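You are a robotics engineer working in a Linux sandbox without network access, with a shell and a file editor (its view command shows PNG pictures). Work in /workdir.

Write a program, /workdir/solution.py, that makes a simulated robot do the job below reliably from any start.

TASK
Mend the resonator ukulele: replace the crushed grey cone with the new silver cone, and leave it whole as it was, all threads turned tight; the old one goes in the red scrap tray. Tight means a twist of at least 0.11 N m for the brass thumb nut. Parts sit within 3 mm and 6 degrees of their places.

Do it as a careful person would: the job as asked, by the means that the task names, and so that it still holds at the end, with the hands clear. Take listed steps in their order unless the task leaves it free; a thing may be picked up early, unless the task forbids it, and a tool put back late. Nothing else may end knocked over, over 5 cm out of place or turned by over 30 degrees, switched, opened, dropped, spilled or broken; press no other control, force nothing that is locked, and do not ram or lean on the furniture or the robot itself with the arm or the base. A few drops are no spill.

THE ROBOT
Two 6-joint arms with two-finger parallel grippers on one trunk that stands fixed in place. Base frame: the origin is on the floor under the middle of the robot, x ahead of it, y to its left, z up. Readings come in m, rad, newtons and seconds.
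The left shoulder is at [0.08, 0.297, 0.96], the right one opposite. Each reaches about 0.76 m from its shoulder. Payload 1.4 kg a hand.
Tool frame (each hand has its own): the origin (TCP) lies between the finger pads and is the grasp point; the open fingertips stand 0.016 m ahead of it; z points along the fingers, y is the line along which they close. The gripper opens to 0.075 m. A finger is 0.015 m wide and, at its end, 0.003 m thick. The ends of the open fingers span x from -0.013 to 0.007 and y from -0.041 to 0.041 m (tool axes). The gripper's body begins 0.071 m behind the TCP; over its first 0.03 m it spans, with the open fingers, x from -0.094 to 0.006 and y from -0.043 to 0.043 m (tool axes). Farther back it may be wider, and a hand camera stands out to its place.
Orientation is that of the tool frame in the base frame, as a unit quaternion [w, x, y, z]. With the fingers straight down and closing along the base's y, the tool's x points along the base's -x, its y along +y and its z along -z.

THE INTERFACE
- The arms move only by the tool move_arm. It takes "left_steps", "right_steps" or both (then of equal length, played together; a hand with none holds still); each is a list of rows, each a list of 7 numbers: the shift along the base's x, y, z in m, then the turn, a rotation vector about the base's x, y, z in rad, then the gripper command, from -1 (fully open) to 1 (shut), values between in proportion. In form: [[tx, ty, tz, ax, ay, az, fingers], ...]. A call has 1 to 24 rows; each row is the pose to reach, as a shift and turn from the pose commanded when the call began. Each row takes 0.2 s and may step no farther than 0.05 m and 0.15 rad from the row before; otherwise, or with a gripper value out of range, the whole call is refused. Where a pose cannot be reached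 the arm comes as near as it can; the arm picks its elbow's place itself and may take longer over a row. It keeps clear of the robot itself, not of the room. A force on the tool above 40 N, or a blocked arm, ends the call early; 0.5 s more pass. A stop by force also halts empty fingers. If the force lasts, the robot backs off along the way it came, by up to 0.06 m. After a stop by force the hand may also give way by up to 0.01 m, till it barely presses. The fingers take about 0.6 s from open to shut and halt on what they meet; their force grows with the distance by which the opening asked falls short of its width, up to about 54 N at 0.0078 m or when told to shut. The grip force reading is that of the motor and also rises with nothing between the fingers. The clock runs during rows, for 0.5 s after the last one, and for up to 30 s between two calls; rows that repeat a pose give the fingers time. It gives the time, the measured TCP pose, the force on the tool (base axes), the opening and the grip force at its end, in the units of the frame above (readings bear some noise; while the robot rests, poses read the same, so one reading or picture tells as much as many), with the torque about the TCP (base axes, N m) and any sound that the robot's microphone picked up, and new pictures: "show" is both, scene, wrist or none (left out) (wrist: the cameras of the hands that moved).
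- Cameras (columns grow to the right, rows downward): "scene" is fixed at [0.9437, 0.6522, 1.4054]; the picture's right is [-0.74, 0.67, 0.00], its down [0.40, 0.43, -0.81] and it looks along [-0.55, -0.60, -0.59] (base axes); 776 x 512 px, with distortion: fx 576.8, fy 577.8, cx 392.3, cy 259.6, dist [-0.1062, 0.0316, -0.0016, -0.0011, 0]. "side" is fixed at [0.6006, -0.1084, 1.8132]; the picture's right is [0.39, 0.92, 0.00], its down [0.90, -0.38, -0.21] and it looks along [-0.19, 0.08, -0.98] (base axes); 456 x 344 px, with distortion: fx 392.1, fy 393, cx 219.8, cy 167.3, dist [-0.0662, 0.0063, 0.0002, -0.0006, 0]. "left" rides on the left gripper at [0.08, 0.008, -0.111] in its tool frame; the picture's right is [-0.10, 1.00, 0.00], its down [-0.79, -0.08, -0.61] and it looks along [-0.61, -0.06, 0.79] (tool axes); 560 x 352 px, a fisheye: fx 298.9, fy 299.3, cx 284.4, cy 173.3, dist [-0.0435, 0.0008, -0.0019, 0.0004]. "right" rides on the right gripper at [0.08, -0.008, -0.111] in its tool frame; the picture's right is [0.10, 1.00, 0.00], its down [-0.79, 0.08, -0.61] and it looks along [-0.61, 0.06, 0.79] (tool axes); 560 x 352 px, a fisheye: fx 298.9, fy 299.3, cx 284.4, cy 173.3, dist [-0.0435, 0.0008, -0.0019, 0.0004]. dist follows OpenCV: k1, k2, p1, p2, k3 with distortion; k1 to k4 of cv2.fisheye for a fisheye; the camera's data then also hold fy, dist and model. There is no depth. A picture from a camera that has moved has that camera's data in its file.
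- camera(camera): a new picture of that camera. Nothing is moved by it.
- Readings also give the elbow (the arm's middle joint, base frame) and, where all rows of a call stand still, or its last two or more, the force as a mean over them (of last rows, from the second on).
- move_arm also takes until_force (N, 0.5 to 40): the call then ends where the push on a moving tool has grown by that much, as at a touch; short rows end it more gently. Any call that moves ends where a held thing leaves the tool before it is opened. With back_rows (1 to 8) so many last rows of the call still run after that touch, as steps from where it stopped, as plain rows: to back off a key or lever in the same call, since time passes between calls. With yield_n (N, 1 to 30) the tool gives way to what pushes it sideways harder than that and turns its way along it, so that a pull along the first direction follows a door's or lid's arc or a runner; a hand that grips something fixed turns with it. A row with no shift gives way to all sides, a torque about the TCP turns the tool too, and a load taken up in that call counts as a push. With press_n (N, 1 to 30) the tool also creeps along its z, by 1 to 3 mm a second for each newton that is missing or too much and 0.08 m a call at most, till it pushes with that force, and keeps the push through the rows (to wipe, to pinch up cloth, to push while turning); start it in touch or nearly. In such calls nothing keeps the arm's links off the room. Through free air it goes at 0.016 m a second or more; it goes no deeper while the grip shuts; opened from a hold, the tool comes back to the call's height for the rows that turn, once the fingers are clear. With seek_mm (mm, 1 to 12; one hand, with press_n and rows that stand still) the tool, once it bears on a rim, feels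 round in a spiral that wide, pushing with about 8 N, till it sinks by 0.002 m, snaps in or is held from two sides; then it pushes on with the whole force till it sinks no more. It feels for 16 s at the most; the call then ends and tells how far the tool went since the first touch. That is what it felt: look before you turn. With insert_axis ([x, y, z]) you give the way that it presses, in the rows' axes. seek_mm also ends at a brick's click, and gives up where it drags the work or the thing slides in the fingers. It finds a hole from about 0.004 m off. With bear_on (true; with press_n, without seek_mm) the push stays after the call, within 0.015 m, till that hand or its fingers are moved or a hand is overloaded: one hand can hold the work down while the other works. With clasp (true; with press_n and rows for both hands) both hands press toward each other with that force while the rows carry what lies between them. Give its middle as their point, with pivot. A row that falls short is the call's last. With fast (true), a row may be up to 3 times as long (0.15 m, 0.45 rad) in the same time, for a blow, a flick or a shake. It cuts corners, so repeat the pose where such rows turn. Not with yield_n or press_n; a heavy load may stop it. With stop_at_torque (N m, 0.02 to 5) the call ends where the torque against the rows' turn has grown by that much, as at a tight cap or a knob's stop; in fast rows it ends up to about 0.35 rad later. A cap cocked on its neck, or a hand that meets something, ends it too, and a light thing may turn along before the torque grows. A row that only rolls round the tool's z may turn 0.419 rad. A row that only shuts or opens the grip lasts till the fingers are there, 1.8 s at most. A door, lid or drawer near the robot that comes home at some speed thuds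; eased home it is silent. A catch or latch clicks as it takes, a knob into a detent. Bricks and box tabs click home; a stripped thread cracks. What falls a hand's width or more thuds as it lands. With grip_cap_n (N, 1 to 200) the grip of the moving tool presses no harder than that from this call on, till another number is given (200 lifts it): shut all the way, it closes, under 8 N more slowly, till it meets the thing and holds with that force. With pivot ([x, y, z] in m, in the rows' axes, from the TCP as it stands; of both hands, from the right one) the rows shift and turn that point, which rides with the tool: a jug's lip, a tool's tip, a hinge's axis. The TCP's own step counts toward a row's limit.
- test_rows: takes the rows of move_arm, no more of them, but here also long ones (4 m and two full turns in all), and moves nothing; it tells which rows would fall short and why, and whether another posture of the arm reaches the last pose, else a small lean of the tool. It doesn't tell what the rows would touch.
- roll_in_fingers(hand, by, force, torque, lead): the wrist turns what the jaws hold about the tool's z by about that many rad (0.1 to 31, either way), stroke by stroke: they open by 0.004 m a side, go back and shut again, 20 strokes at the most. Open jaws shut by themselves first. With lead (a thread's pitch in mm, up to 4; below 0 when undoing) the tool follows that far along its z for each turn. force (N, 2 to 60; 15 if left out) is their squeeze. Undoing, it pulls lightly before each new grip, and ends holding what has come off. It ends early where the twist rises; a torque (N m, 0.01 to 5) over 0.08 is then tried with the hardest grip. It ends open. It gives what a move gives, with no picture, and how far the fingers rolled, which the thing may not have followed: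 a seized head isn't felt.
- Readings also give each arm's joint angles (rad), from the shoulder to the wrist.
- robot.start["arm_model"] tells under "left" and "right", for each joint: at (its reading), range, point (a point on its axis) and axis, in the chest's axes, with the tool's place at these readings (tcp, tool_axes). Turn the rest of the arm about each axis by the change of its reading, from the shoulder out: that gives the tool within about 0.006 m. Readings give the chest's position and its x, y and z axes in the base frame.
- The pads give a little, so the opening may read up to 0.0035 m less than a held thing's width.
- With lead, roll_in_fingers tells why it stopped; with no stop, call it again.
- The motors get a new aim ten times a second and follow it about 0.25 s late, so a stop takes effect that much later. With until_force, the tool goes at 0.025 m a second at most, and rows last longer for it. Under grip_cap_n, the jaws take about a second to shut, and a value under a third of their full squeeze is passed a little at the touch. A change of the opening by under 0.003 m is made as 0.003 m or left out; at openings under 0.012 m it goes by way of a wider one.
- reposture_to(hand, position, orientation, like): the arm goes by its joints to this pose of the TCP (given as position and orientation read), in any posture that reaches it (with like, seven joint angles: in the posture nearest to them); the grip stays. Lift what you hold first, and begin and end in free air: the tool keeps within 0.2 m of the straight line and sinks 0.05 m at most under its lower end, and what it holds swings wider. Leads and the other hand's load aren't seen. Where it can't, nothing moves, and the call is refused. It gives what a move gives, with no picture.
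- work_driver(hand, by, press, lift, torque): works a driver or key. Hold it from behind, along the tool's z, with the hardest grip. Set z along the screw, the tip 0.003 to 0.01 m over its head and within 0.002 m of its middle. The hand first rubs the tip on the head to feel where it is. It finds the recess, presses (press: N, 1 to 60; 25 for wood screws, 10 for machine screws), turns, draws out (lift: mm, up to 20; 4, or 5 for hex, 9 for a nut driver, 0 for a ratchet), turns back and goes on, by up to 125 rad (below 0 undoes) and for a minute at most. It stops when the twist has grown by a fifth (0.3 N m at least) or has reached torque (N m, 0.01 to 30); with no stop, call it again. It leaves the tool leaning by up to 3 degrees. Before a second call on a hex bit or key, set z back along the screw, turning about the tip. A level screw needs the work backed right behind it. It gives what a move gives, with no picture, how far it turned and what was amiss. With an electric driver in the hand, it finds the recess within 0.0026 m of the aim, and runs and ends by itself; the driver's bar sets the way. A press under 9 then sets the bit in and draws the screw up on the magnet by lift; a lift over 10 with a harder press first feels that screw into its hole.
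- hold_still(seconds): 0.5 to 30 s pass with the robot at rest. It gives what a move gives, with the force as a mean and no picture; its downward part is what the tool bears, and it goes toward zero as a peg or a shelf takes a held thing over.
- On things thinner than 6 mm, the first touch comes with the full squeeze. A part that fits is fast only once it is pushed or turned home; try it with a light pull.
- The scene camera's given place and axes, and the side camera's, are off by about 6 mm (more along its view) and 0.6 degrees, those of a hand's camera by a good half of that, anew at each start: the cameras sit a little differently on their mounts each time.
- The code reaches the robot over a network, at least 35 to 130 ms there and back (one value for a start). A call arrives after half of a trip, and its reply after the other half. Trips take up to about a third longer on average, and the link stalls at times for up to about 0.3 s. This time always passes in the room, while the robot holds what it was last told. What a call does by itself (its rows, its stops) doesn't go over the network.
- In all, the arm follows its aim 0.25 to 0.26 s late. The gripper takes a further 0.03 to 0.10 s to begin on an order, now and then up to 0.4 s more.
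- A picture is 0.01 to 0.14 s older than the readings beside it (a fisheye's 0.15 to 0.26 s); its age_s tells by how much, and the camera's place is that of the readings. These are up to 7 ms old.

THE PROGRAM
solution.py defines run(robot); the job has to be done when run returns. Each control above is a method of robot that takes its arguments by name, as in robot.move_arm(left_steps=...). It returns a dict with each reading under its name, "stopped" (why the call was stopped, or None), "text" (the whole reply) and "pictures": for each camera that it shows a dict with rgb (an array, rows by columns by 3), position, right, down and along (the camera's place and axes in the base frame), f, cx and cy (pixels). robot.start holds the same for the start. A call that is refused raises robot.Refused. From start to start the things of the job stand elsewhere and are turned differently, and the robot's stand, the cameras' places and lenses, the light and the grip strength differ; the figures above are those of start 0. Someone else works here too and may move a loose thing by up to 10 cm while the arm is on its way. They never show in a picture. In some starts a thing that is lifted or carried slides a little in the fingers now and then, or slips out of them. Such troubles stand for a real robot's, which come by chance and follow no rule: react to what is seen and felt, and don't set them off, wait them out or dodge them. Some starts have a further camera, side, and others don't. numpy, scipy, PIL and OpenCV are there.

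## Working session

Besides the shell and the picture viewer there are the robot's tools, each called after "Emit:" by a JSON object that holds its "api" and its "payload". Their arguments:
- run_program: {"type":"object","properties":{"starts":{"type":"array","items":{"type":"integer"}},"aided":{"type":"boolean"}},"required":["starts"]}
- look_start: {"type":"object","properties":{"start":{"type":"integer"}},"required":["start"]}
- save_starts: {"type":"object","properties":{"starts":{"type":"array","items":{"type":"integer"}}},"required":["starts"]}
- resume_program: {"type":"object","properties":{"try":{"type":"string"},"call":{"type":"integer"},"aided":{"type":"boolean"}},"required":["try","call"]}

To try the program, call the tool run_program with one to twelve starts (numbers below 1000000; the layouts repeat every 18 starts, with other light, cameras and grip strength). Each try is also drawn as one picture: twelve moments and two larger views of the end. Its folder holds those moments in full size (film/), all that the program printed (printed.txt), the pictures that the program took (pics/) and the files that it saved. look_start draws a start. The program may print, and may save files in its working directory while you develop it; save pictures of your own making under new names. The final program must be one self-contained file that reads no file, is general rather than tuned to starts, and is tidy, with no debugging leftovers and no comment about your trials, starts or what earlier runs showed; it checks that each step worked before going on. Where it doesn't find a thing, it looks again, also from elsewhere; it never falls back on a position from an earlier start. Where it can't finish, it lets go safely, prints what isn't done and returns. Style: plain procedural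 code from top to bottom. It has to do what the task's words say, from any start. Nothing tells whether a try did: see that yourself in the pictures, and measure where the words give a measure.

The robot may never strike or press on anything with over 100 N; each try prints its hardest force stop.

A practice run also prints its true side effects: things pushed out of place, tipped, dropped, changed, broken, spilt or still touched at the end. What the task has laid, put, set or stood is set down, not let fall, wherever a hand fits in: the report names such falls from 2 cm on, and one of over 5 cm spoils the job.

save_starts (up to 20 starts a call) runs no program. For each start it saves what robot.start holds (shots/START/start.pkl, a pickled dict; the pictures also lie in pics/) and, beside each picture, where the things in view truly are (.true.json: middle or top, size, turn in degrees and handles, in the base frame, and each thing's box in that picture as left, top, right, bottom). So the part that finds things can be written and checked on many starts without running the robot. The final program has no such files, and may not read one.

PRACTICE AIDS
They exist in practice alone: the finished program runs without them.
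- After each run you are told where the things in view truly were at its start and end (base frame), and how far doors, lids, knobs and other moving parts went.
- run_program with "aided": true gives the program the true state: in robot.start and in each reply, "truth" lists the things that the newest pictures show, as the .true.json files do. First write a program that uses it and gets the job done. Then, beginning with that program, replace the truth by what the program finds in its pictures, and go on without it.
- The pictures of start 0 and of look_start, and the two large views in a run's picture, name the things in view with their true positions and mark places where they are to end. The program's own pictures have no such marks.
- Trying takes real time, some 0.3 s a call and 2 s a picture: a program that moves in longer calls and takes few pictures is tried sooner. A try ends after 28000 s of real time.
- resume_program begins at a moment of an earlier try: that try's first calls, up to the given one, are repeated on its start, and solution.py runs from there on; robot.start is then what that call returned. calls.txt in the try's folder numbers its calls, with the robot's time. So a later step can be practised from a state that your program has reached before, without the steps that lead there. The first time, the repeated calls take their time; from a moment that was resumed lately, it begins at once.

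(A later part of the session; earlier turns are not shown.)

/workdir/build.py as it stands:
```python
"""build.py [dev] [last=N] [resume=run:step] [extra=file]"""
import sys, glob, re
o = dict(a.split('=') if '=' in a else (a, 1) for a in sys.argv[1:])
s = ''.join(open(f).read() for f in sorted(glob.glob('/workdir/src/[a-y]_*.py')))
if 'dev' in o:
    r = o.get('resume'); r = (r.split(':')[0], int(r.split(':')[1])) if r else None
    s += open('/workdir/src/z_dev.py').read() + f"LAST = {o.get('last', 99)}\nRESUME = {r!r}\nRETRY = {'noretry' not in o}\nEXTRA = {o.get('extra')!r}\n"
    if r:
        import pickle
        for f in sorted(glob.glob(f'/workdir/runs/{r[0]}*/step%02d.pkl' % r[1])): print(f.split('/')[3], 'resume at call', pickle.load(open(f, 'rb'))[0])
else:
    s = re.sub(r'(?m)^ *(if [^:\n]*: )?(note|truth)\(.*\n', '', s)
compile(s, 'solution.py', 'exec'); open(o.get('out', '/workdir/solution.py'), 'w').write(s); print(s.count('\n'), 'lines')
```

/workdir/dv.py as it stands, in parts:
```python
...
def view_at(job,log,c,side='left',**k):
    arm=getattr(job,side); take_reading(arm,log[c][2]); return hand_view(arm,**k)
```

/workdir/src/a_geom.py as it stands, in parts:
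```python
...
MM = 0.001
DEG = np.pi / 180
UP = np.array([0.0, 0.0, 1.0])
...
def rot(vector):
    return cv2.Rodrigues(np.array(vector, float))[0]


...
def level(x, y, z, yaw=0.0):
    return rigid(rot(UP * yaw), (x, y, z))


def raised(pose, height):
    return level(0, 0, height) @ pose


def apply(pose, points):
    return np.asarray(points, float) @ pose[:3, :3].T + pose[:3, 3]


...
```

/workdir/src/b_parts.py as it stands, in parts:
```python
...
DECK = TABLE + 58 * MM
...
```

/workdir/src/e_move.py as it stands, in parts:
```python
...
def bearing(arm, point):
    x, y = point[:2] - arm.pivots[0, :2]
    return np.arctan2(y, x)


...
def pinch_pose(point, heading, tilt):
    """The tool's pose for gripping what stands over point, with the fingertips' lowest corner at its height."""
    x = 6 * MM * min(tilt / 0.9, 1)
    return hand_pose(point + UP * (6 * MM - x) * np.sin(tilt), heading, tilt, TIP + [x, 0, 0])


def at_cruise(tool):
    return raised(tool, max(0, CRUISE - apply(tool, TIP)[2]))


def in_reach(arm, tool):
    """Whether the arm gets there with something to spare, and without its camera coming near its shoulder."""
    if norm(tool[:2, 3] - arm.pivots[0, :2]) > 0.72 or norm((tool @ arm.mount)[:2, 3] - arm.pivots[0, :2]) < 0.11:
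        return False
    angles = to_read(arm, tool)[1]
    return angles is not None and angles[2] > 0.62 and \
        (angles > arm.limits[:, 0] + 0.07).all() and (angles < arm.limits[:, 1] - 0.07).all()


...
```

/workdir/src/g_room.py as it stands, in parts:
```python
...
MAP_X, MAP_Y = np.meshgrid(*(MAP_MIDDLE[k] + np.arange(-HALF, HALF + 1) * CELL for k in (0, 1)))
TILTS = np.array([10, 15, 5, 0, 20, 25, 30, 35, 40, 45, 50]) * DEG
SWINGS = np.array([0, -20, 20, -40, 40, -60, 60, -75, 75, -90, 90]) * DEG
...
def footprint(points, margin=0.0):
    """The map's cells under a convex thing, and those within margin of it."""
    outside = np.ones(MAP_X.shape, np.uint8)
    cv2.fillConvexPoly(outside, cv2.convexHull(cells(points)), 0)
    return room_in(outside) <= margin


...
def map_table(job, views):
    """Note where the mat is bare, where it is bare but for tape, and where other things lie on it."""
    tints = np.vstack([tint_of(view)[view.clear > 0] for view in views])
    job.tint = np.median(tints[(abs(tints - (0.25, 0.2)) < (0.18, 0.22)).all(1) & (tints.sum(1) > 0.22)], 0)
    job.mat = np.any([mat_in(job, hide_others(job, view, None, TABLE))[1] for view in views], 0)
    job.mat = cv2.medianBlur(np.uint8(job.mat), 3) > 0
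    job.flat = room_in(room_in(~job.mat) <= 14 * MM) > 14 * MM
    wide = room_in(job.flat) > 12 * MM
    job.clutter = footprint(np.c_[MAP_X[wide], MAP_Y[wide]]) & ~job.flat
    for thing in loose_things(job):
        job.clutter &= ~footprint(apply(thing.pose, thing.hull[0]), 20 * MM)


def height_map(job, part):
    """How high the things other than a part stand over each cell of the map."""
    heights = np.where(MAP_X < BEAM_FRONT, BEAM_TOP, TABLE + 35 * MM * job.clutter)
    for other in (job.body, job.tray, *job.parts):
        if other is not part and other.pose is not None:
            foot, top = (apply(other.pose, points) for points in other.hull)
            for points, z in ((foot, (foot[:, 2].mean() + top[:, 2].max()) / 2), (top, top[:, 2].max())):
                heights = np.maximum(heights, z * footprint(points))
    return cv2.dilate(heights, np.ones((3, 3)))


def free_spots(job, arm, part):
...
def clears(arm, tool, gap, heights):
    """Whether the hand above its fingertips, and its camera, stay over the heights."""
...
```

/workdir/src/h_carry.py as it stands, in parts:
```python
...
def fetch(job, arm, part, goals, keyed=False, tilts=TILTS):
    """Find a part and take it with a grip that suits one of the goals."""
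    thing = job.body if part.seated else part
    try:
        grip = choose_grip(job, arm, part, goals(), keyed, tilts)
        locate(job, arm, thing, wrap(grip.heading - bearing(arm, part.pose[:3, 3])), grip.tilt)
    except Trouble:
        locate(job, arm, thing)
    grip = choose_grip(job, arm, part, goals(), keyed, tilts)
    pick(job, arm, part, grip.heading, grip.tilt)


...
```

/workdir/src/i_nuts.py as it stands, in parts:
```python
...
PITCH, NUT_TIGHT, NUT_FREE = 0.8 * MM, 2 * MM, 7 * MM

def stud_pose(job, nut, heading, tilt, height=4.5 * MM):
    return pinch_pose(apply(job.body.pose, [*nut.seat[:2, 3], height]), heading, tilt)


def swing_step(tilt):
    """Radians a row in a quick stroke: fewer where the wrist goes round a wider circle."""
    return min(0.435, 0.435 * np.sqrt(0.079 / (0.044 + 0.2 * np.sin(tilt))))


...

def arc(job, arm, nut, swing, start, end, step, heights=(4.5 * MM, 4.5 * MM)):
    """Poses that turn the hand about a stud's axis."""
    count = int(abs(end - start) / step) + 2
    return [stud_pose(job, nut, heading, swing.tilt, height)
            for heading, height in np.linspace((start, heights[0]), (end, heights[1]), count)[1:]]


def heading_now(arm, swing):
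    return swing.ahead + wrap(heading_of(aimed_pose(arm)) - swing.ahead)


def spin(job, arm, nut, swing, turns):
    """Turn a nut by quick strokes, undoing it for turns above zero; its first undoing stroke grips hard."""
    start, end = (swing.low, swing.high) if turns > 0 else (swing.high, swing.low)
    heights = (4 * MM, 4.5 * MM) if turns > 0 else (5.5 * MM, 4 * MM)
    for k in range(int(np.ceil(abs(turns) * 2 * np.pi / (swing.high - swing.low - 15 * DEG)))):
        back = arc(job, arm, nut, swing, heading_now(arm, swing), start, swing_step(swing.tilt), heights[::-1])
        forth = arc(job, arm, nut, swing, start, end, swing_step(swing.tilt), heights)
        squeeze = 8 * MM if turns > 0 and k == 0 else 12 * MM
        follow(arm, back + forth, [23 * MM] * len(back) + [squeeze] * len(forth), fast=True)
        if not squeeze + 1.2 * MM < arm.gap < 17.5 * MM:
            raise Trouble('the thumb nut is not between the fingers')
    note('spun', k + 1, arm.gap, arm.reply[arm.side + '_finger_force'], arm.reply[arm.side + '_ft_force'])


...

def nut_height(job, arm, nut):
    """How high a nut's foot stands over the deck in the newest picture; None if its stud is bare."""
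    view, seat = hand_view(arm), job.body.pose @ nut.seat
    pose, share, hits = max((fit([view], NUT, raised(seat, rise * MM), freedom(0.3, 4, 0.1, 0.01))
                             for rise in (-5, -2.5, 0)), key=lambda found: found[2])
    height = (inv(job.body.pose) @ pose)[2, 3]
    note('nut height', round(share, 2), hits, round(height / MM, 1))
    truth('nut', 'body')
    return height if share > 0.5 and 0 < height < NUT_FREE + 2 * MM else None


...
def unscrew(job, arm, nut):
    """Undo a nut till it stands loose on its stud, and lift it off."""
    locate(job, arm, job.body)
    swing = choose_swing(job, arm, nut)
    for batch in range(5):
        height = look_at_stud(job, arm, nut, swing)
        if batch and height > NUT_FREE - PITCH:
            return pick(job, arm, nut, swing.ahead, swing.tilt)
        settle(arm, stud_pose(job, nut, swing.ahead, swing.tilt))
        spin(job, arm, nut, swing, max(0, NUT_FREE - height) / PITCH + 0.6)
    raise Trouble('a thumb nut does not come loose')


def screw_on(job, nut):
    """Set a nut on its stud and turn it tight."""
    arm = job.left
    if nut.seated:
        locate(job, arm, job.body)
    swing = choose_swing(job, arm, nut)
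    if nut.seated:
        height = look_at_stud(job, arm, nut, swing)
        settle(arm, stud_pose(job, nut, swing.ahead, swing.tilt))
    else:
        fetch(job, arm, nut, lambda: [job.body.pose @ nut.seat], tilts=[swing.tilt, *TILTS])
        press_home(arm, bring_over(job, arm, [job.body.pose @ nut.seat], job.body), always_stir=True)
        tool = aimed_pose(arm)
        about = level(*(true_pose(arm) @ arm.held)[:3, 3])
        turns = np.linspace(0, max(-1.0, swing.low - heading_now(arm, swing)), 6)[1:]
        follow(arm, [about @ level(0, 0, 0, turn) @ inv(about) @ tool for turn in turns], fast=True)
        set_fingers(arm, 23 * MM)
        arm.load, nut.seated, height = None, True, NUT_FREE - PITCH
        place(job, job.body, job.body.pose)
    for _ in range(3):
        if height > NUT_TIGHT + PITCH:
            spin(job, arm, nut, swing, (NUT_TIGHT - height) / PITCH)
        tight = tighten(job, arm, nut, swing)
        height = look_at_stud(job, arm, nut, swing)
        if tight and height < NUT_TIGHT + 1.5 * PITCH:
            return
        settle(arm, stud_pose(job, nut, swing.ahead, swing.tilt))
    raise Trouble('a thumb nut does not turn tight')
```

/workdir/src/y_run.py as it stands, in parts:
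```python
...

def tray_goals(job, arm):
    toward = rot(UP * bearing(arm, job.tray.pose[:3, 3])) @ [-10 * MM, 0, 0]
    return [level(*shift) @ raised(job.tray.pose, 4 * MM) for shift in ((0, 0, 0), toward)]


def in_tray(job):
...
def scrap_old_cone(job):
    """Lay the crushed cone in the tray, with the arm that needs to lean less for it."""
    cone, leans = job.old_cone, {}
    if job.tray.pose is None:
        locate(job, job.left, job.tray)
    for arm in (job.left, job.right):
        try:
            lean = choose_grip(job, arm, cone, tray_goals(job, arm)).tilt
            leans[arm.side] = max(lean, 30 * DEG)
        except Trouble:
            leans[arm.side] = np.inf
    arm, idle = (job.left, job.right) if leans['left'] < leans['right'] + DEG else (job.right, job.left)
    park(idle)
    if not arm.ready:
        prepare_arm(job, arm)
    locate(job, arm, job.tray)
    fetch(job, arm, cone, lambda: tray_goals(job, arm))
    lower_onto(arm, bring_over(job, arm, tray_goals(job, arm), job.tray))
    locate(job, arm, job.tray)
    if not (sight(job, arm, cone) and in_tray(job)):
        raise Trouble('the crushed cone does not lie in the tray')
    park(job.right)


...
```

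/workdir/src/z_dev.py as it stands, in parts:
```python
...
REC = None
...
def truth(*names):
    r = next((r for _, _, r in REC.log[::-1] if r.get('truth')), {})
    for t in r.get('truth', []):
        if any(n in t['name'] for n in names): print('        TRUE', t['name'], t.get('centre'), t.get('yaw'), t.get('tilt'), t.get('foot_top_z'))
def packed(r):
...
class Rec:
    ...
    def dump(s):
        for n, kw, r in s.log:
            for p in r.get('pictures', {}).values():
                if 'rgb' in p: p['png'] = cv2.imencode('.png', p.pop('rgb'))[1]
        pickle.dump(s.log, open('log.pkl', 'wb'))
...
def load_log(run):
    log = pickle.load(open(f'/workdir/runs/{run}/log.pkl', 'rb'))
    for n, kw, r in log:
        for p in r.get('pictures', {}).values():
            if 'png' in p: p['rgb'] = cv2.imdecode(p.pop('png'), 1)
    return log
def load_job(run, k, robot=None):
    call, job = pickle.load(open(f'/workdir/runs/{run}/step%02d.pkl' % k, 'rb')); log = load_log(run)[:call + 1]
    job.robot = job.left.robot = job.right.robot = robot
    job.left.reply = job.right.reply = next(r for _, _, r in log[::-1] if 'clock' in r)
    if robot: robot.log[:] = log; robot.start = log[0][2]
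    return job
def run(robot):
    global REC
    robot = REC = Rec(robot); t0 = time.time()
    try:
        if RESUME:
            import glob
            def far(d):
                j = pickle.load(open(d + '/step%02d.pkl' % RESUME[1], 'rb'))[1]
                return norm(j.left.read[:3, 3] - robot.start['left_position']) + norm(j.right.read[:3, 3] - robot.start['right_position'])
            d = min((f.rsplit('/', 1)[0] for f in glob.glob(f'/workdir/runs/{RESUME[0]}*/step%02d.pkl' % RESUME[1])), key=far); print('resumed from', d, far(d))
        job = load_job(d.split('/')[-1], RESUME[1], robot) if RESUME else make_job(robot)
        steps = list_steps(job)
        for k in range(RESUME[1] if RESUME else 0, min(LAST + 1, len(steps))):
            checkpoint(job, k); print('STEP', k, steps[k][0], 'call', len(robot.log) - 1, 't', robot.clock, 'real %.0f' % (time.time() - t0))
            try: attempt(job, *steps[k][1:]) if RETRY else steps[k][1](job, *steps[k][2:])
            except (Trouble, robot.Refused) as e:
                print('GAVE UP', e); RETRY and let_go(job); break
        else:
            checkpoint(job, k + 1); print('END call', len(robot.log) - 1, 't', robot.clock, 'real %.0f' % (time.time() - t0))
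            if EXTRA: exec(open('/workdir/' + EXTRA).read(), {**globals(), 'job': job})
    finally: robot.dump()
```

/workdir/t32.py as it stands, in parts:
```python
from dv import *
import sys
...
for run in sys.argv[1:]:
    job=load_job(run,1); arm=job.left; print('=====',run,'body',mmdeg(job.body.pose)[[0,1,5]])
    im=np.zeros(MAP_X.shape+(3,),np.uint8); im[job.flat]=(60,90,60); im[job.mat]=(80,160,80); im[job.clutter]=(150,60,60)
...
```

```bash
cd /workdir && cat > ed.py <<'EOF'
def sub(f,a,b,n=1):
    f='/workdir/src/'+f; s=open(f).read(); assert s.count(a)>=1,(f,a); assert n==0 or s.count(a)==1,('many',f,a); open(f,'w').write(s.replace(a,b))
EOF
python3 - <<'EOF'
from ed import sub
sub('g_room.py',"TILTS = np.array([10, 15, 5, 0, 20, 25, 30, 35, 40, 45, 50]) * DEG","TILTS = np.array([10, 15, 5, 0, 20, 25, 30, 35, 40, 44, 48, 52, 56, 60]) * DEG")
sub('g_room.py',"""    job.clutter = footprint(np.c_[MAP_X[wide], MAP_Y[wide]]) & ~job.flat
""","""    table = footprint(np.c_[MAP_X[wide], MAP_Y[wide]], 12 * MM)
    job.clutter = table & ~job.flat
    job.flat |= np.roll(job.flat, -9, axis=1) & ~table  # the plate may stand a little over the front edge
""")
sub('e_move.py',"> 0.72 or","> 0.75 or")
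sub('e_move.py',"angles[2] > 0.62","angles[2] > 0.55")
sub('y_run.py',"""def tray_goals(job, arm):
    toward = rot(UP * bearing(arm, job.tray.pose[:3, 3])) @ [-10 * MM, 0, 0]
    return [level(*shift) @ raised(job.tray.pose, 4 * MM) for shift in ((0, 0, 0), toward)]
""","""def tray_goals(job, arm):
    \"\"\"The place on the tray's floor for the crushed cone: a little toward the arm from its middle.\"\"\"
    x, y, _ = apply(inv(job.tray.pose), arm.pivots[0])
    return [job.tray.pose @ level(*np.clip([x / 40, y / 40], -8 * MM, 8 * MM), 4 * MM)]
""")
sub('y_run.py',"leans[arm.side] = max(lean, 30 * DEG)","leans[arm.side] = max(lean, 35 * DEG)")
sub('h_carry.py',"part.pose[:3, 3])), grip.tilt)","part.pose[:3, 3])), min(grip.tilt, 25 * DEG))")
sub('i_nuts.py',"""def spin(job, arm, nut, swing, turns):
    \"\"\"Turn a nut by quick strokes, undoing it for turns above zero; its first undoing stroke grips hard.\"\"\"
    start, end = (swing.low, swing.high) if turns > 0 else (swing.high, swing.low)
    heights = (4 * MM, 4.5 * MM) if turns > 0 else (5.5 * MM, 4 * MM)
    for k in range(int(np.ceil(abs(turns) * 2 * np.pi / (swing.high - swing.low - 15 * DEG)))):
        back = arc(job, arm, nut, swing, heading_now(arm, swing), start, swing_step(swing.tilt), heights[::-1])
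        forth = arc(job, arm, nut, swing, start, end, swing_step(swing.tilt), heights)
        squeeze = 8 * MM if turns > 0 and k == 0 else 12 * MM
""","""def spin(job, arm, nut, swing, height, goal):
    \"\"\"Turn a nut from one height to another by quick strokes, which bear down on it so that a loose one stays on.\"\"\"
    start, end = (swing.low, swing.high) if goal > height else (swing.high, swing.low)
    rise = PITCH * (swing.high - swing.low - 15 * DEG) / (2 * np.pi)
    for k, foot in enumerate(np.arange(height, goal, np.copysign(rise, goal - height))):
        grip = np.interp(foot, [NUT_TIGHT, NUT_FREE], [3.5 * MM, 6.5 * MM])
        back = arc(job, arm, nut, swing, heading_now(arm, swing), start, swing_step(swing.tilt), grip)
        forth = arc(job, arm, nut, swing, start, end, swing_step(swing.tilt), 3.5 * MM)
        squeeze = 8 * MM if goal > height and k == 0 else 12 * MM
""")
sub('i_nuts.py',"""def arc(job, arm, nut, swing, start, end, step, heights=(4.5 * MM, 4.5 * MM)):
    \"\"\"Poses that turn the hand about a stud's axis.\"\"\"
    count = int(abs(end - start) / step) + 2
    return [stud_pose(job, nut, heading, swing.tilt, height)
            for heading, height in np.linspace((start, heights[0]), (end, heights[1]), count)[1:]]
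""","""def arc(job, arm, nut, swing, start, end, step, height=4 * MM):
    \"\"\"Poses that turn the hand about a stud's axis.\"\"\"
    headings = np.linspace(start, end, int(abs(end - start) / step) + 2)[1:]
    return [stud_pose(job, nut, heading, swing.tilt, height) for heading in headings]
""")
sub('i_nuts.py',"height=4.5 * MM):\n    return pinch_pose","height=4 * MM):\n    return pinch_pose")
sub('i_nuts.py',"spin(job, arm, nut, swing, max(0, NUT_FREE - height) / PITCH + 0.6)","spin(job, arm, nut, swing, np.clip(height, NUT_TIGHT, NUT_FREE - PITCH), NUT_FREE + 0.4 * PITCH)")
sub('i_nuts.py',"spin(job, arm, nut, swing, (NUT_TIGHT - height) / PITCH)","spin(job, arm, nut, swing, height, NUT_TIGHT)")
sub('i_nuts.py',"height > NUT_FREE - PITCH:","height > NUT_FREE - 1.3 * PITCH:")
import re
s=open('/workdir/src/i_nuts.py').read().replace('arc(job, arm, nut,','arc(job, nut,').replace("def nut_height(job, arm, nut)","def nut_height(job, arm, nut)"); open('/workdir/src/i_nuts.py','w').write(s)
sub('z_dev.py',"""        if any(n in t['name'] for n in names): print('        TRUE', t['name'], t.get('centre'), t.get('yaw'), t.get('tilt'), t.get('foot_top_z'))""",
"""        if any(n in t['name'] for n in names): out.append(' '.join(map(str, (t['name'].split()[-1], t.get('centre'), t.get('yaw'), t.get('tilt') or '', t.get('foot_top_z')[0]))))
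    if out: print('        TRUE', ' | '.join(out))""")
sub('z_dev.py',"""    for t in r.get('truth', []):""","""    out = []
    for t in r.get('truth', []):""")
sub('z_dev.py',"    finally: robot.dump()","""    finally:
        robot.dump(); sys.stdout = real_out; open('notes.txt', 'w').write(buf.getvalue())
        print('\\n'.join(l[:150] for l in buf.getvalue().split('\\n') if any(w in l for w in ('TROUBLE', 'GAVE', 'END', 'REFUSED'))))""")
sub('z_dev.py',"    robot = REC = Rec(robot); t0 = time.time()","    robot = REC = Rec(robot); t0 = time.time()\n    import io; real_out = sys.stdout; buf = sys.stdout = io.StringIO()")
EOF
cat > t34.py <<'EOF'
from dv import *
import sys, io, contextlib
def remap(job,run):
    log=load_log(run); calls=[i for i,(n,kw,r) in enumerate(log[:23]) if n=='move_arm' and 'left' in r.get('pictures',{})]
    cams=[i for i,(n,kw,r) in enumerate(log[:23]) if n=='camera']; last=[c for c in cams if c>10][0]
    views=[view_at(job,log,c) for c in [c for c in calls if c<last][-6:]]; map_table(job,views)
EOF
sed -e 's/^from dv import \*/from t34 import */' -e 's/job=load_job(run,1); arm=job.left;/job=load_job(run,1); arm=job.left; remap(job,run); job.kept=choose_grip(job,arm,job.plate,free_spots(job,arm,job.plate)).goal;/' -i t32.py; python3 t32.py 017_start0 017_start1 017_start4 017_start5 017_start7 017_start9 017_start12 017_start13 017_start16 | grep -v "thumb\|^ swing" | cut -c1-110
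```

```text
 grip left cover plate swing 10 tilt 48 [718. 268. 740.   0.   0.   0.]
===== 017_start0 body [511.4 197.  -92.8]
 grip left cover plate swing 10 tilt 48 [718. 268. 740.   0.   0.   0.]
 grip left bridge swing 10 tilt 10 [402. 392. 740.   0.   0.   0.]
left the crushed cone cannot be taken where it is to go
right the crushed cone cannot be taken where it is to go
 grip left new cone swing 0 tilt 10 [511.4 197.  774.2   0.1   0.  -92.8]
 grip left cover plate swing 35 tilt 10 [298. 112. 740.   0.   0.   0.]
===== 017_start1 body [475.7 236.5 -64.2]
 grip left cover plate swing 35 tilt 10 [298. 112. 740.   0.   0.   0.]
 grip left bridge swing 35 tilt 10 [478. 440. 740.   0.   0.   0.]
left the crushed cone cannot be taken where it is to go
right the crushed cone cannot be taken where it is to go
 grip left new cone swing -75 tilt 10 [475.6 236.5 774.2  -0.1   0.  -64.2]
 grip left cover plate swing 13 tilt 30 [638. 244. 740.   0.   0.   0.]
===== 017_start4 body [445.4 148.3 -98.2]
 grip left cover plate swing 13 tilt 30 [638. 244. 740.   0.   0.   0.]
 grip left bridge swing 13 tilt 10 [354. 344. 740.   0.   0.   0.]
 grip left crushed cone swing 0 tilt 40 [ 424.  -217.4  744.     0.     0.    11. ]
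 grip right crushed cone swing 0 tilt 30 [ 424.2 -225.6  744.     0.     0.    11. ]
 grip left new cone swing 0 tilt 10 [445.4 148.3 774.6  -0.   -0.  -98.2]
 grip left cover plate swing -9 tilt 35 [654. 252. 740.   0.   0.   0.]
===== 017_start5 body [ 489.4  134.4 -120.2]
 grip left cover plate swing -9 tilt 35 [654. 252. 740.   0.   0.   0.]
 grip left bridge swing -9 tilt 10 [386. 240. 740.   0.   0.   0.]
left the crushed cone cannot be taken where it is to go
 grip right crushed cone swing 0 tilt 35 [ 436.  -284.3  744.     0.     0.     3. ]
 grip left new cone swing 0 tilt 10 [ 489.4  134.4  774.    -0.2    0.2 -120.2]
 grip left cover plate swing 18 tilt 15 [390.   0. 740.   0.   0.   0.]
===== 017_start7 body [555.5 156.4 -88.2]
 grip left cover plate swing 18 tilt 15 [390.   0. 740.   0.   0.   0.]
 grip left bridge swing 18 tilt 15 [394. 224. 740.   0.   0.   0.]
 grip left crushed cone swing 0 tilt 44 [ 412.7 -251.3  744.     0.     0.    -5. ]
right the crushed cone cannot be taken where it is to go
 grip left new cone swing 0 tilt 15 [555.5 156.4 773.9   0.1   0.  -88.2]
 grip left cover plate swing 59 tilt 30 [630. 252. 740.   0.   0.   0.]
===== 017_start9 body [455.  137.4 -53.5]
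 grip left cover plate swing 59 tilt 30 [630. 252. 740.   0.   0.   0.]
 grip left bridge swing 59 tilt 10 [358.  28. 740.   0.   0.   0.]
 grip left crushed cone swing 0 tilt 40 [ 424.1 -203.9  744.     0.     0.    -1. ]
 grip right crushed cone swing 0 tilt 30 [ 424.  -214.2  744.     0.     0.    -1. ]
 grip left new cone swing 0 tilt 10 [455.  137.4 774.   -0.1   0.1 -53.5]
 grip left cover plate swing 58 tilt 10 [510. 348. 740.   0.   0.   0.]
===== 017_start12 body [418.8 146.9 -54.7]
 grip left cover plate swing 58 tilt 10 [510. 348. 740.   0.   0.   0.]
 grip left bridge swing 58 tilt 10 [286.  76. 740.   0.   0.   0.]
left the crushed cone cannot be taken where it is to go
 grip right crushed cone swing 0 tilt 30 [ 578.8 -194.2  744.     0.     0.    31. ]
 grip left new cone swing -60 tilt 10 [418.7 146.8 774.2  -0.2   0.  -54.7]Traceback (most recent call last):
  File "/workdir/t32.py", line 5, in <module>
    job=load_job(run,1); arm=job.left; remap(job,run); job.kept=choose_grip(job,arm,job.plate,free_spots(job,arm,job.plate)).goal; print('=====',run,'body',mmdeg(job.body.pose)[[0,1,5]])
                                       ~~~~~^^^^^^^^^
  File "/workdir/t34.py", line 5, in remap
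    cams=[i for i,(n,kw,r) in enumerate(log[:23]) if n=='camera']; last=[c for c in cams if c>10][0]
                                                                        ~~~~~~~~~~~~~~~~~~~~~~~~~^^^
IndexError: list index out of range
```

View /workdir/v/a.png

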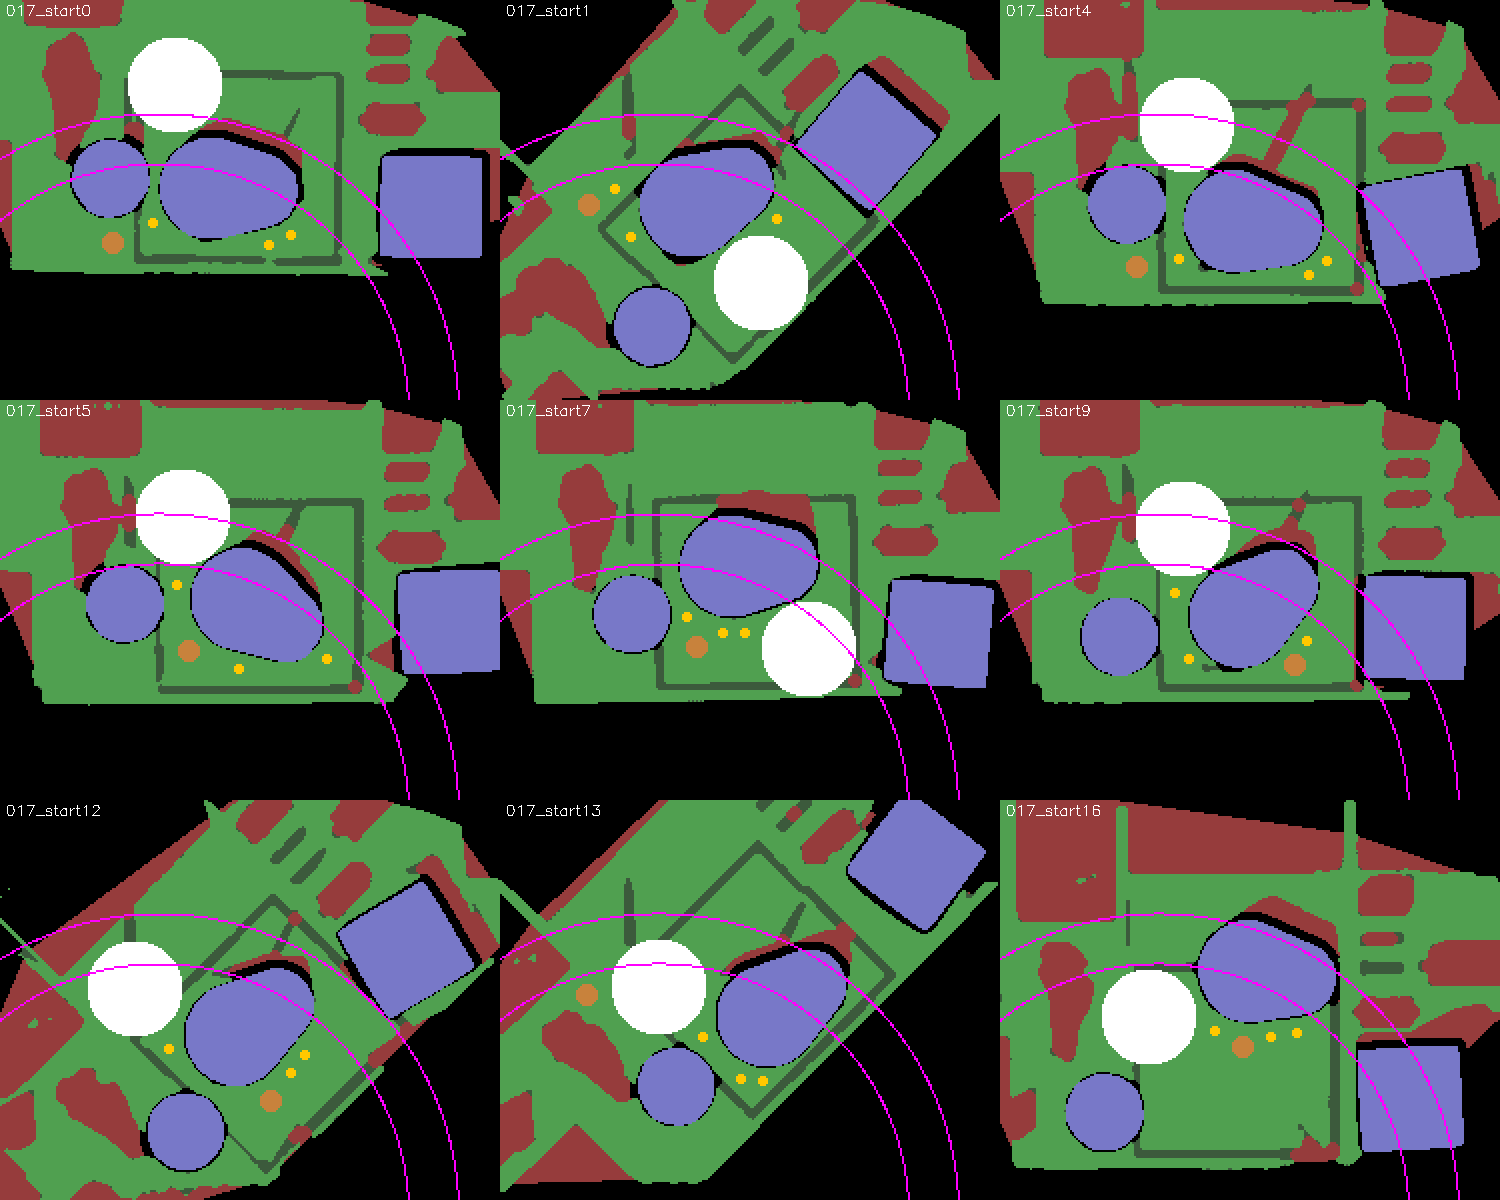

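```bash
cd /workdir && python3 - <<'EOF'
from ed import sub
sub('g_room.py',"MAP_Y[wide]], 12 * MM)","MAP_Y[wide]])")
EOF
sed -i 's/log\[:23\]/log/g; s/if c>10\]\[0\]/if c>12][0]/' t34.py
python3 t32.py 017_start0 017_start1 017_start4 017_start5 017_start7 017_start9 017_start12 017_start13 017_start16 | grep -v "thumb\|^ swing\|bridge\|new cone" | cut -c1-110
cat > t35.py <<'EOF'
from t34 import *
for run,side in (('017_start0','left'),('017_start0','right'),('017_start1','left'),('017_start1','right'),('017_start13','right')):
    job=load_job(run,1); arm=getattr(job,side); c=job.old_cone
    job.plate.pose=job.bridge.pose=None
    for n in job.nuts: n.pose=None
    H=height_map(job,c); goal=tray_goals(job,arm)[0]; print(run,side,norm(goal[:2,3]-arm.pivots[0,:2]),arm.errors)
    for tilt in (40,44,48,52,56,60):
        out=[]
        for P in (c.pose,goal):
            t=pinch_pose(apply(P,UP*c.grip),bearing(arm,P[:3,3]),tilt*DEG)
            out+=[int(clears(arm,t,0.036,H)),int(in_reach(arm,t)),int(in_reach(arm,at_cruise(t))),round((t@arm.mount)[2,3],3),'|']
        print('  ',tilt,*out)
EOF
python3 t35.py
```

```text
 grip left cover plate swing 10 tilt 48 [718. 268. 740.   0.   0.   0.]
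===== 017_start0 body [511.4 197.  -92.8]
 grip left cover plate swing 10 tilt 48 [718. 268. 740.   0.   0.   0.]
left the crushed cone cannot be taken where it is to go
right the crushed cone cannot be taken where it is to go
 grip left cover plate swing 35 tilt 10 [302. 100. 740.   0.   0.   0.]
===== 017_start1 body [475.7 236.5 -64.2]
 grip left cover plate swing 35 tilt 10 [302. 100. 740.   0.   0.   0.]
left the crushed cone cannot be taken where it is to go
right the crushed cone cannot be taken where it is to go
 grip left cover plate swing 13 tilt 30 [638. 244. 740.   0.   0.   0.]
===== 017_start4 body [445.4 148.3 -98.2]
 grip left cover plate swing 13 tilt 30 [638. 244. 740.   0.   0.   0.]
 grip left crushed cone swing 0 tilt 40 [ 424.  -217.4  744.     0.     0.    11. ]
 grip right crushed cone swing 0 tilt 30 [ 424.2 -225.6  744.     0.     0.    11. ]
 grip left cover plate swing -9 tilt 35 [654. 252. 740.   0.   0.   0.]
===== 017_start5 body [ 489.4  134.4 -120.2]
 grip left cover plate swing -9 tilt 35 [654. 252. 740.   0.   0.   0.]
left the crushed cone cannot be taken where it is to go
 grip right crushed cone swing 0 tilt 35 [ 436.  -284.3  744.     0.     0.     3. ]
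 grip left cover plate swing 18 tilt 15 [366.  28. 740.   0.   0.   0.]
===== 017_start7 body [555.5 156.4 -88.2]
 grip left cover plate swing 18 tilt 15 [366.  28. 740.   0.   0.   0.]
 grip left crushed cone swing 0 tilt 44 [ 412.7 -251.3  744.     0.     0.    -5. ]
right the crushed cone cannot be taken where it is to go
 grip left cover plate swing 59 tilt 30 [630. 252. 740.   0.   0.   0.]
===== 017_start9 body [455.  137.4 -53.5]
 grip left cover plate swing 59 tilt 30 [630. 252. 740.   0.   0.   0.]
 grip left crushed cone swing 0 tilt 40 [ 424.1 -203.9  744.     0.     0.    -1. ]
 grip right crushed cone swing 0 tilt 30 [ 424.  -214.2  744.     0.     0.    -1. ]
 grip left cover plate swing 58 tilt 10 [510. 348. 740.   0.   0.   0.]
===== 017_start12 body [418.8 146.9 -54.7]
 grip left cover plate swing 58 tilt 10 [510. 348. 740.   0.   0.   0.]
left the crushed cone cannot be taken where it is to go
 grip right crushed cone swing 0 tilt 30 [ 578.8 -194.2  744.     0.     0.    31. ]
 grip left cover plate swing 64 tilt 10 [514. 300. 740.   0.   0.   0.]
===== 017_start13 body [456.2  82.6 -54.4]
 grip left cover plate swing 64 tilt 10 [514. 300. 740.   0.   0.   0.]
left the crushed cone cannot be taken where it is to go
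right the crushed cone cannot be taken where it is to go
 grip left cover plate swing 12 tilt 15 [446. 316. 740.   0.   0.   0.]
===== 017_start16 body [546.1 120.1 -98.4]
 grip left cover plate swing 12 tilt 15 [454. 320. 740.   0.   0.   0.]
 grip left crushed cone swing 0 tilt 20 [ 285.5 -195.3  744.     0.     0.     3. ]
 grip right crushed cone swing 0 tilt 44 [ 285.2 -205.4  744.     0.     0.     3. ]
017_start0 left 0.6733508595748641 [ 0.     0.005  0.021 -0.028 -0.036 -0.023 -0.024 -0.004  0.018  0.003]
   40 1 1 1 0.846 | 1 0 0 0.816 |
   44 1 1 1 0.836 | 1 0 0 0.805 |
   48 0 1 1 0.825 | 1 1 1 0.795 |
   52 0 1 1 0.815 | 1 1 1 0.785 |
   56 0 1 1 0.804 | 0 1 1 0.774 |
   60 0 1 1 0.794 | 0 1 1 0.764 |
017_start0 right 0.4093603903076358 [0. 0. 0. 0. 0. 0. 0. 0. 0. 0.]
   40 1 0 0 0.847 | 1 1 1 0.816 |
   44 1 0 0 0.837 | 1 1 1 0.807 |
   48 0 1 1 0.827 | 1 1 1 0.797 |
   52 0 1 1 0.817 | 1 1 1 0.786 |
   56 0 1 1 0.806 | 1 1 1 0.776 |
   60 0 1 1 0.796 | 0 1 1 0.766 |
017_start1 left 0.6765645650174161 [ 0.    -0.004  0.005 -0.034  0.008 -0.015 -0.009  0.     0.028  0.   ]
   40 1 1 1 0.846 | 1 0 0 0.815 |
   44 1 1 1 0.836 | 1 0 0 0.806 |
   48 0 1 1 0.826 | 1 1 0 0.796 |
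   52 0 1 1 0.816 | 1 1 1 0.786 |
   56 0 1 1 0.806 | 1 1 1 0.776 |
   60 0 1 1 0.796 | 0 1 1 0.765 |
017_start1 right 0.5667174931597143 [0. 0. 0. 0. 0. 0. 0. 0. 0. 0.]
   40 1 0 0 0.846 | 1 1 1 0.816 |
   44 1 0 0 0.836 | 1 1 1 0.806 |
   48 0 1 0 0.826 | 1 1 1 0.796 |
   52 0 1 1 0.816 | 1 1 1 0.786 |
   56 0 1 1 0.806 | 1 1 1 0.776 |
   60 0 1 1 0.796 | 0 1 1 0.765 |
017_start13 right 0.698595565091162 [0. 0. 0. 0. 0. 0. 0. 0. 0. 0.]
   40 1 1 1 0.846 | 1 0 0 0.816 |
   44 1 1 1 0.836 | 1 0 0 0.806 |
   48 0 1 1 0.826 | 1 0 0 0.796 |
   52 0 1 1 0.816 | 1 1 0 0.786 |
   56 0 1 1 0.805 | 1 1 1 0.776 |
   60 0 1 1 0.795 | 0 1 1 0.766 |
```

View /workdir/v/a.png

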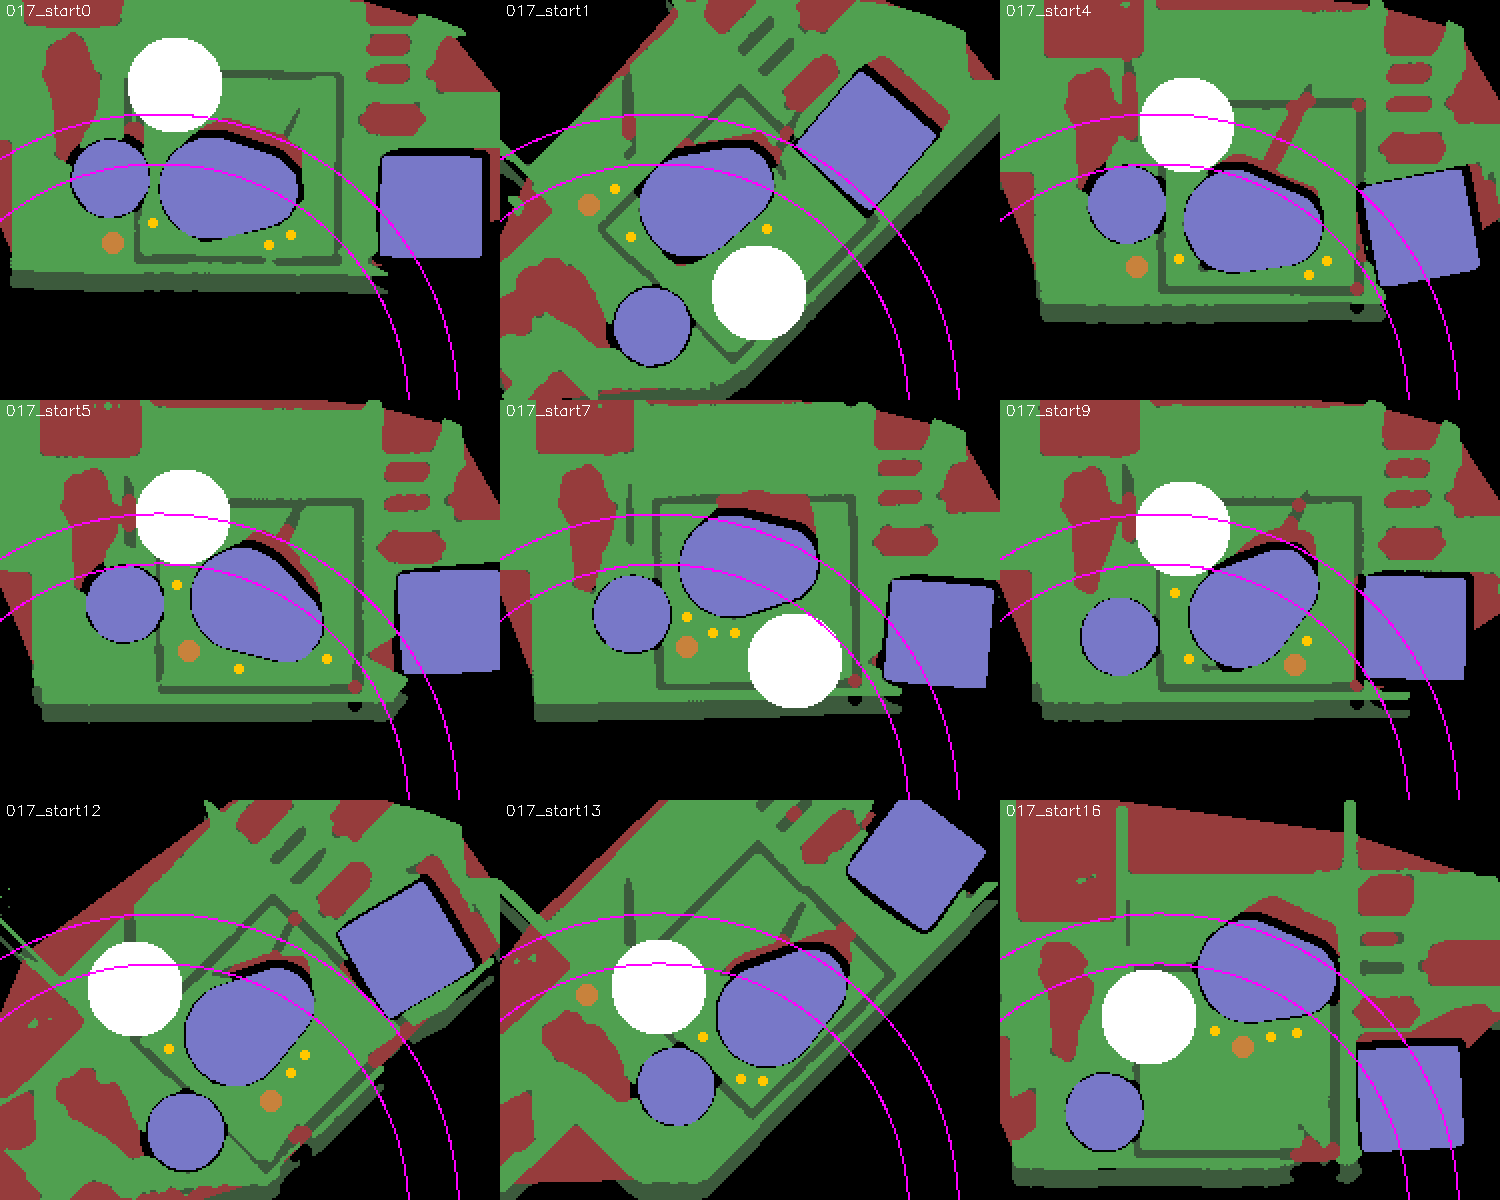

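```bash
cd /workdir && python3 - <<'EOF'
from ed import sub
sub('g_room.py',"np.roll(job.flat, -9, axis=1)","np.roll(job.flat, -12, axis=1)")
sub('g_room.py',"""                heights = np.maximum(heights, z * footprint(points))
""","""                heights = np.maximum(heights, z * footprint(points))
    if not job.plate.seated:
        heights[footprint(apply(job.body.pose, job.new_cone.hull[0]))] = DECK
""")
EOF
python3 t32.py 017_start0 017_start1 017_start4 017_start5 017_start7 017_start9 017_start12 017_start13 017_start16 | grep -v "thumb\|^ swing\|bridge\|new cone" | cut -c1-110;  python3 build.py dev noretry
```

```text
 grip left cover plate swing 10 tilt 10 [386. -32. 740.   0.   0.   0.]
===== 017_start0 body [511.4 197.  -92.8]
 grip left cover plate swing 10 tilt 10 [386. -32. 740.   0.   0.   0.]
 grip left crushed cone swing 0 tilt 48 [ 466.1 -236.9  744.     0.     0.    -1. ]
 grip right crushed cone swing -20 tilt 52 [ 466.  -246.4  744.     0.     0.    -1. ]
 grip left cover plate swing 35 tilt 10 [314.  84. 740.   0.   0.   0.]
===== 017_start1 body [475.7 236.5 -64.2]
 grip left cover plate swing 35 tilt 10 [310.  88. 740.   0.   0.   0.]
 grip left crushed cone swing 0 tilt 52 [ 599.2 -108.6  744.     0.     0.   -41. ]
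 grip right crushed cone swing 0 tilt 52 [ 595.3 -114.3  744.     0.     0.   -41. ]
 grip left cover plate swing 13 tilt 30 [638. 244. 740.   0.   0.   0.]
===== 017_start4 body [445.4 148.3 -98.2]
 grip left cover plate swing 13 tilt 30 [638. 244. 740.   0.   0.   0.]
 grip left crushed cone swing 0 tilt 40 [ 424.  -217.4  744.     0.     0.    11. ]
 grip right crushed cone swing 0 tilt 30 [ 424.2 -225.6  744.     0.     0.    11. ]
 grip left cover plate swing -9 tilt 10 [330. 264. 740.   0.   0.   0.]
===== 017_start5 body [ 489.4  134.4 -120.2]
 grip left cover plate swing -9 tilt 10 [330. 264. 740.   0.   0.   0.]
 grip left crushed cone swing 0 tilt 56 [ 435.6 -276.4  744.     0.     0.     3. ]
 grip right crushed cone swing 0 tilt 35 [ 436.  -284.3  744.     0.     0.     3. ]
 grip left cover plate swing 18 tilt 15 [358.  40. 740.   0.   0.   0.]
===== 017_start7 body [555.5 156.4 -88.2]
 grip left cover plate swing 18 tilt 15 [358.  40. 740.   0.   0.   0.]
 grip left crushed cone swing 0 tilt 44 [ 412.7 -251.3  744.     0.     0.    -5. ]
 grip right crushed cone swing 0 tilt 48 [ 411.9 -261.1  744.     0.     0.    -5. ]
 grip left cover plate swing 59 tilt 30 [630. 252. 740.   0.   0.   0.]
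===== 017_start9 body [455.  137.4 -53.5]
 grip left cover plate swing 59 tilt 30 [630. 252. 740.   0.   0.   0.]
 grip left crushed cone swing 0 tilt 40 [ 424.1 -203.9  744.     0.     0.    -1. ]
 grip right crushed cone swing 0 tilt 30 [ 424.  -214.2  744.     0.     0.    -1. ]
 grip left cover plate swing 58 tilt 10 [510. 348. 740.   0.   0.   0.]
===== 017_start12 body [418.8 146.9 -54.7]
 grip left cover plate swing 58 tilt 10 [510. 348. 740.   0.   0.   0.]
left the crushed cone cannot be taken where it is to go
 grip right crushed cone swing 0 tilt 30 [ 578.8 -194.2  744.     0.     0.    31. ]
 grip left cover plate swing 64 tilt 10 [514. 300. 740.   0.   0.   0.]
===== 017_start13 body [456.2  82.6 -54.4]
 grip left cover plate swing 64 tilt 10 [514. 300. 740.   0.   0.   0.]
left the crushed cone cannot be taken where it is to go
 grip right crushed cone swing 0 tilt 56 [ 753.8 -216.6  744.     0.     0.   -37. ]
 grip left cover plate swing 12 tilt 15 [446. 316. 740.   0.   0.   0.]
===== 017_start16 body [546.1 120.1 -98.4]
 grip left cover plate swing 12 tilt 15 [454. 320. 740.   0.   0.   0.]
 grip left crushed cone swing 0 tilt 20 [ 285.5 -195.3  744.     0.     0.     3. ]
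 grip right crushed cone swing 0 tilt 44 [ 285.2 -205.4  744.     0.     0.     3. ]
1458 lines
```

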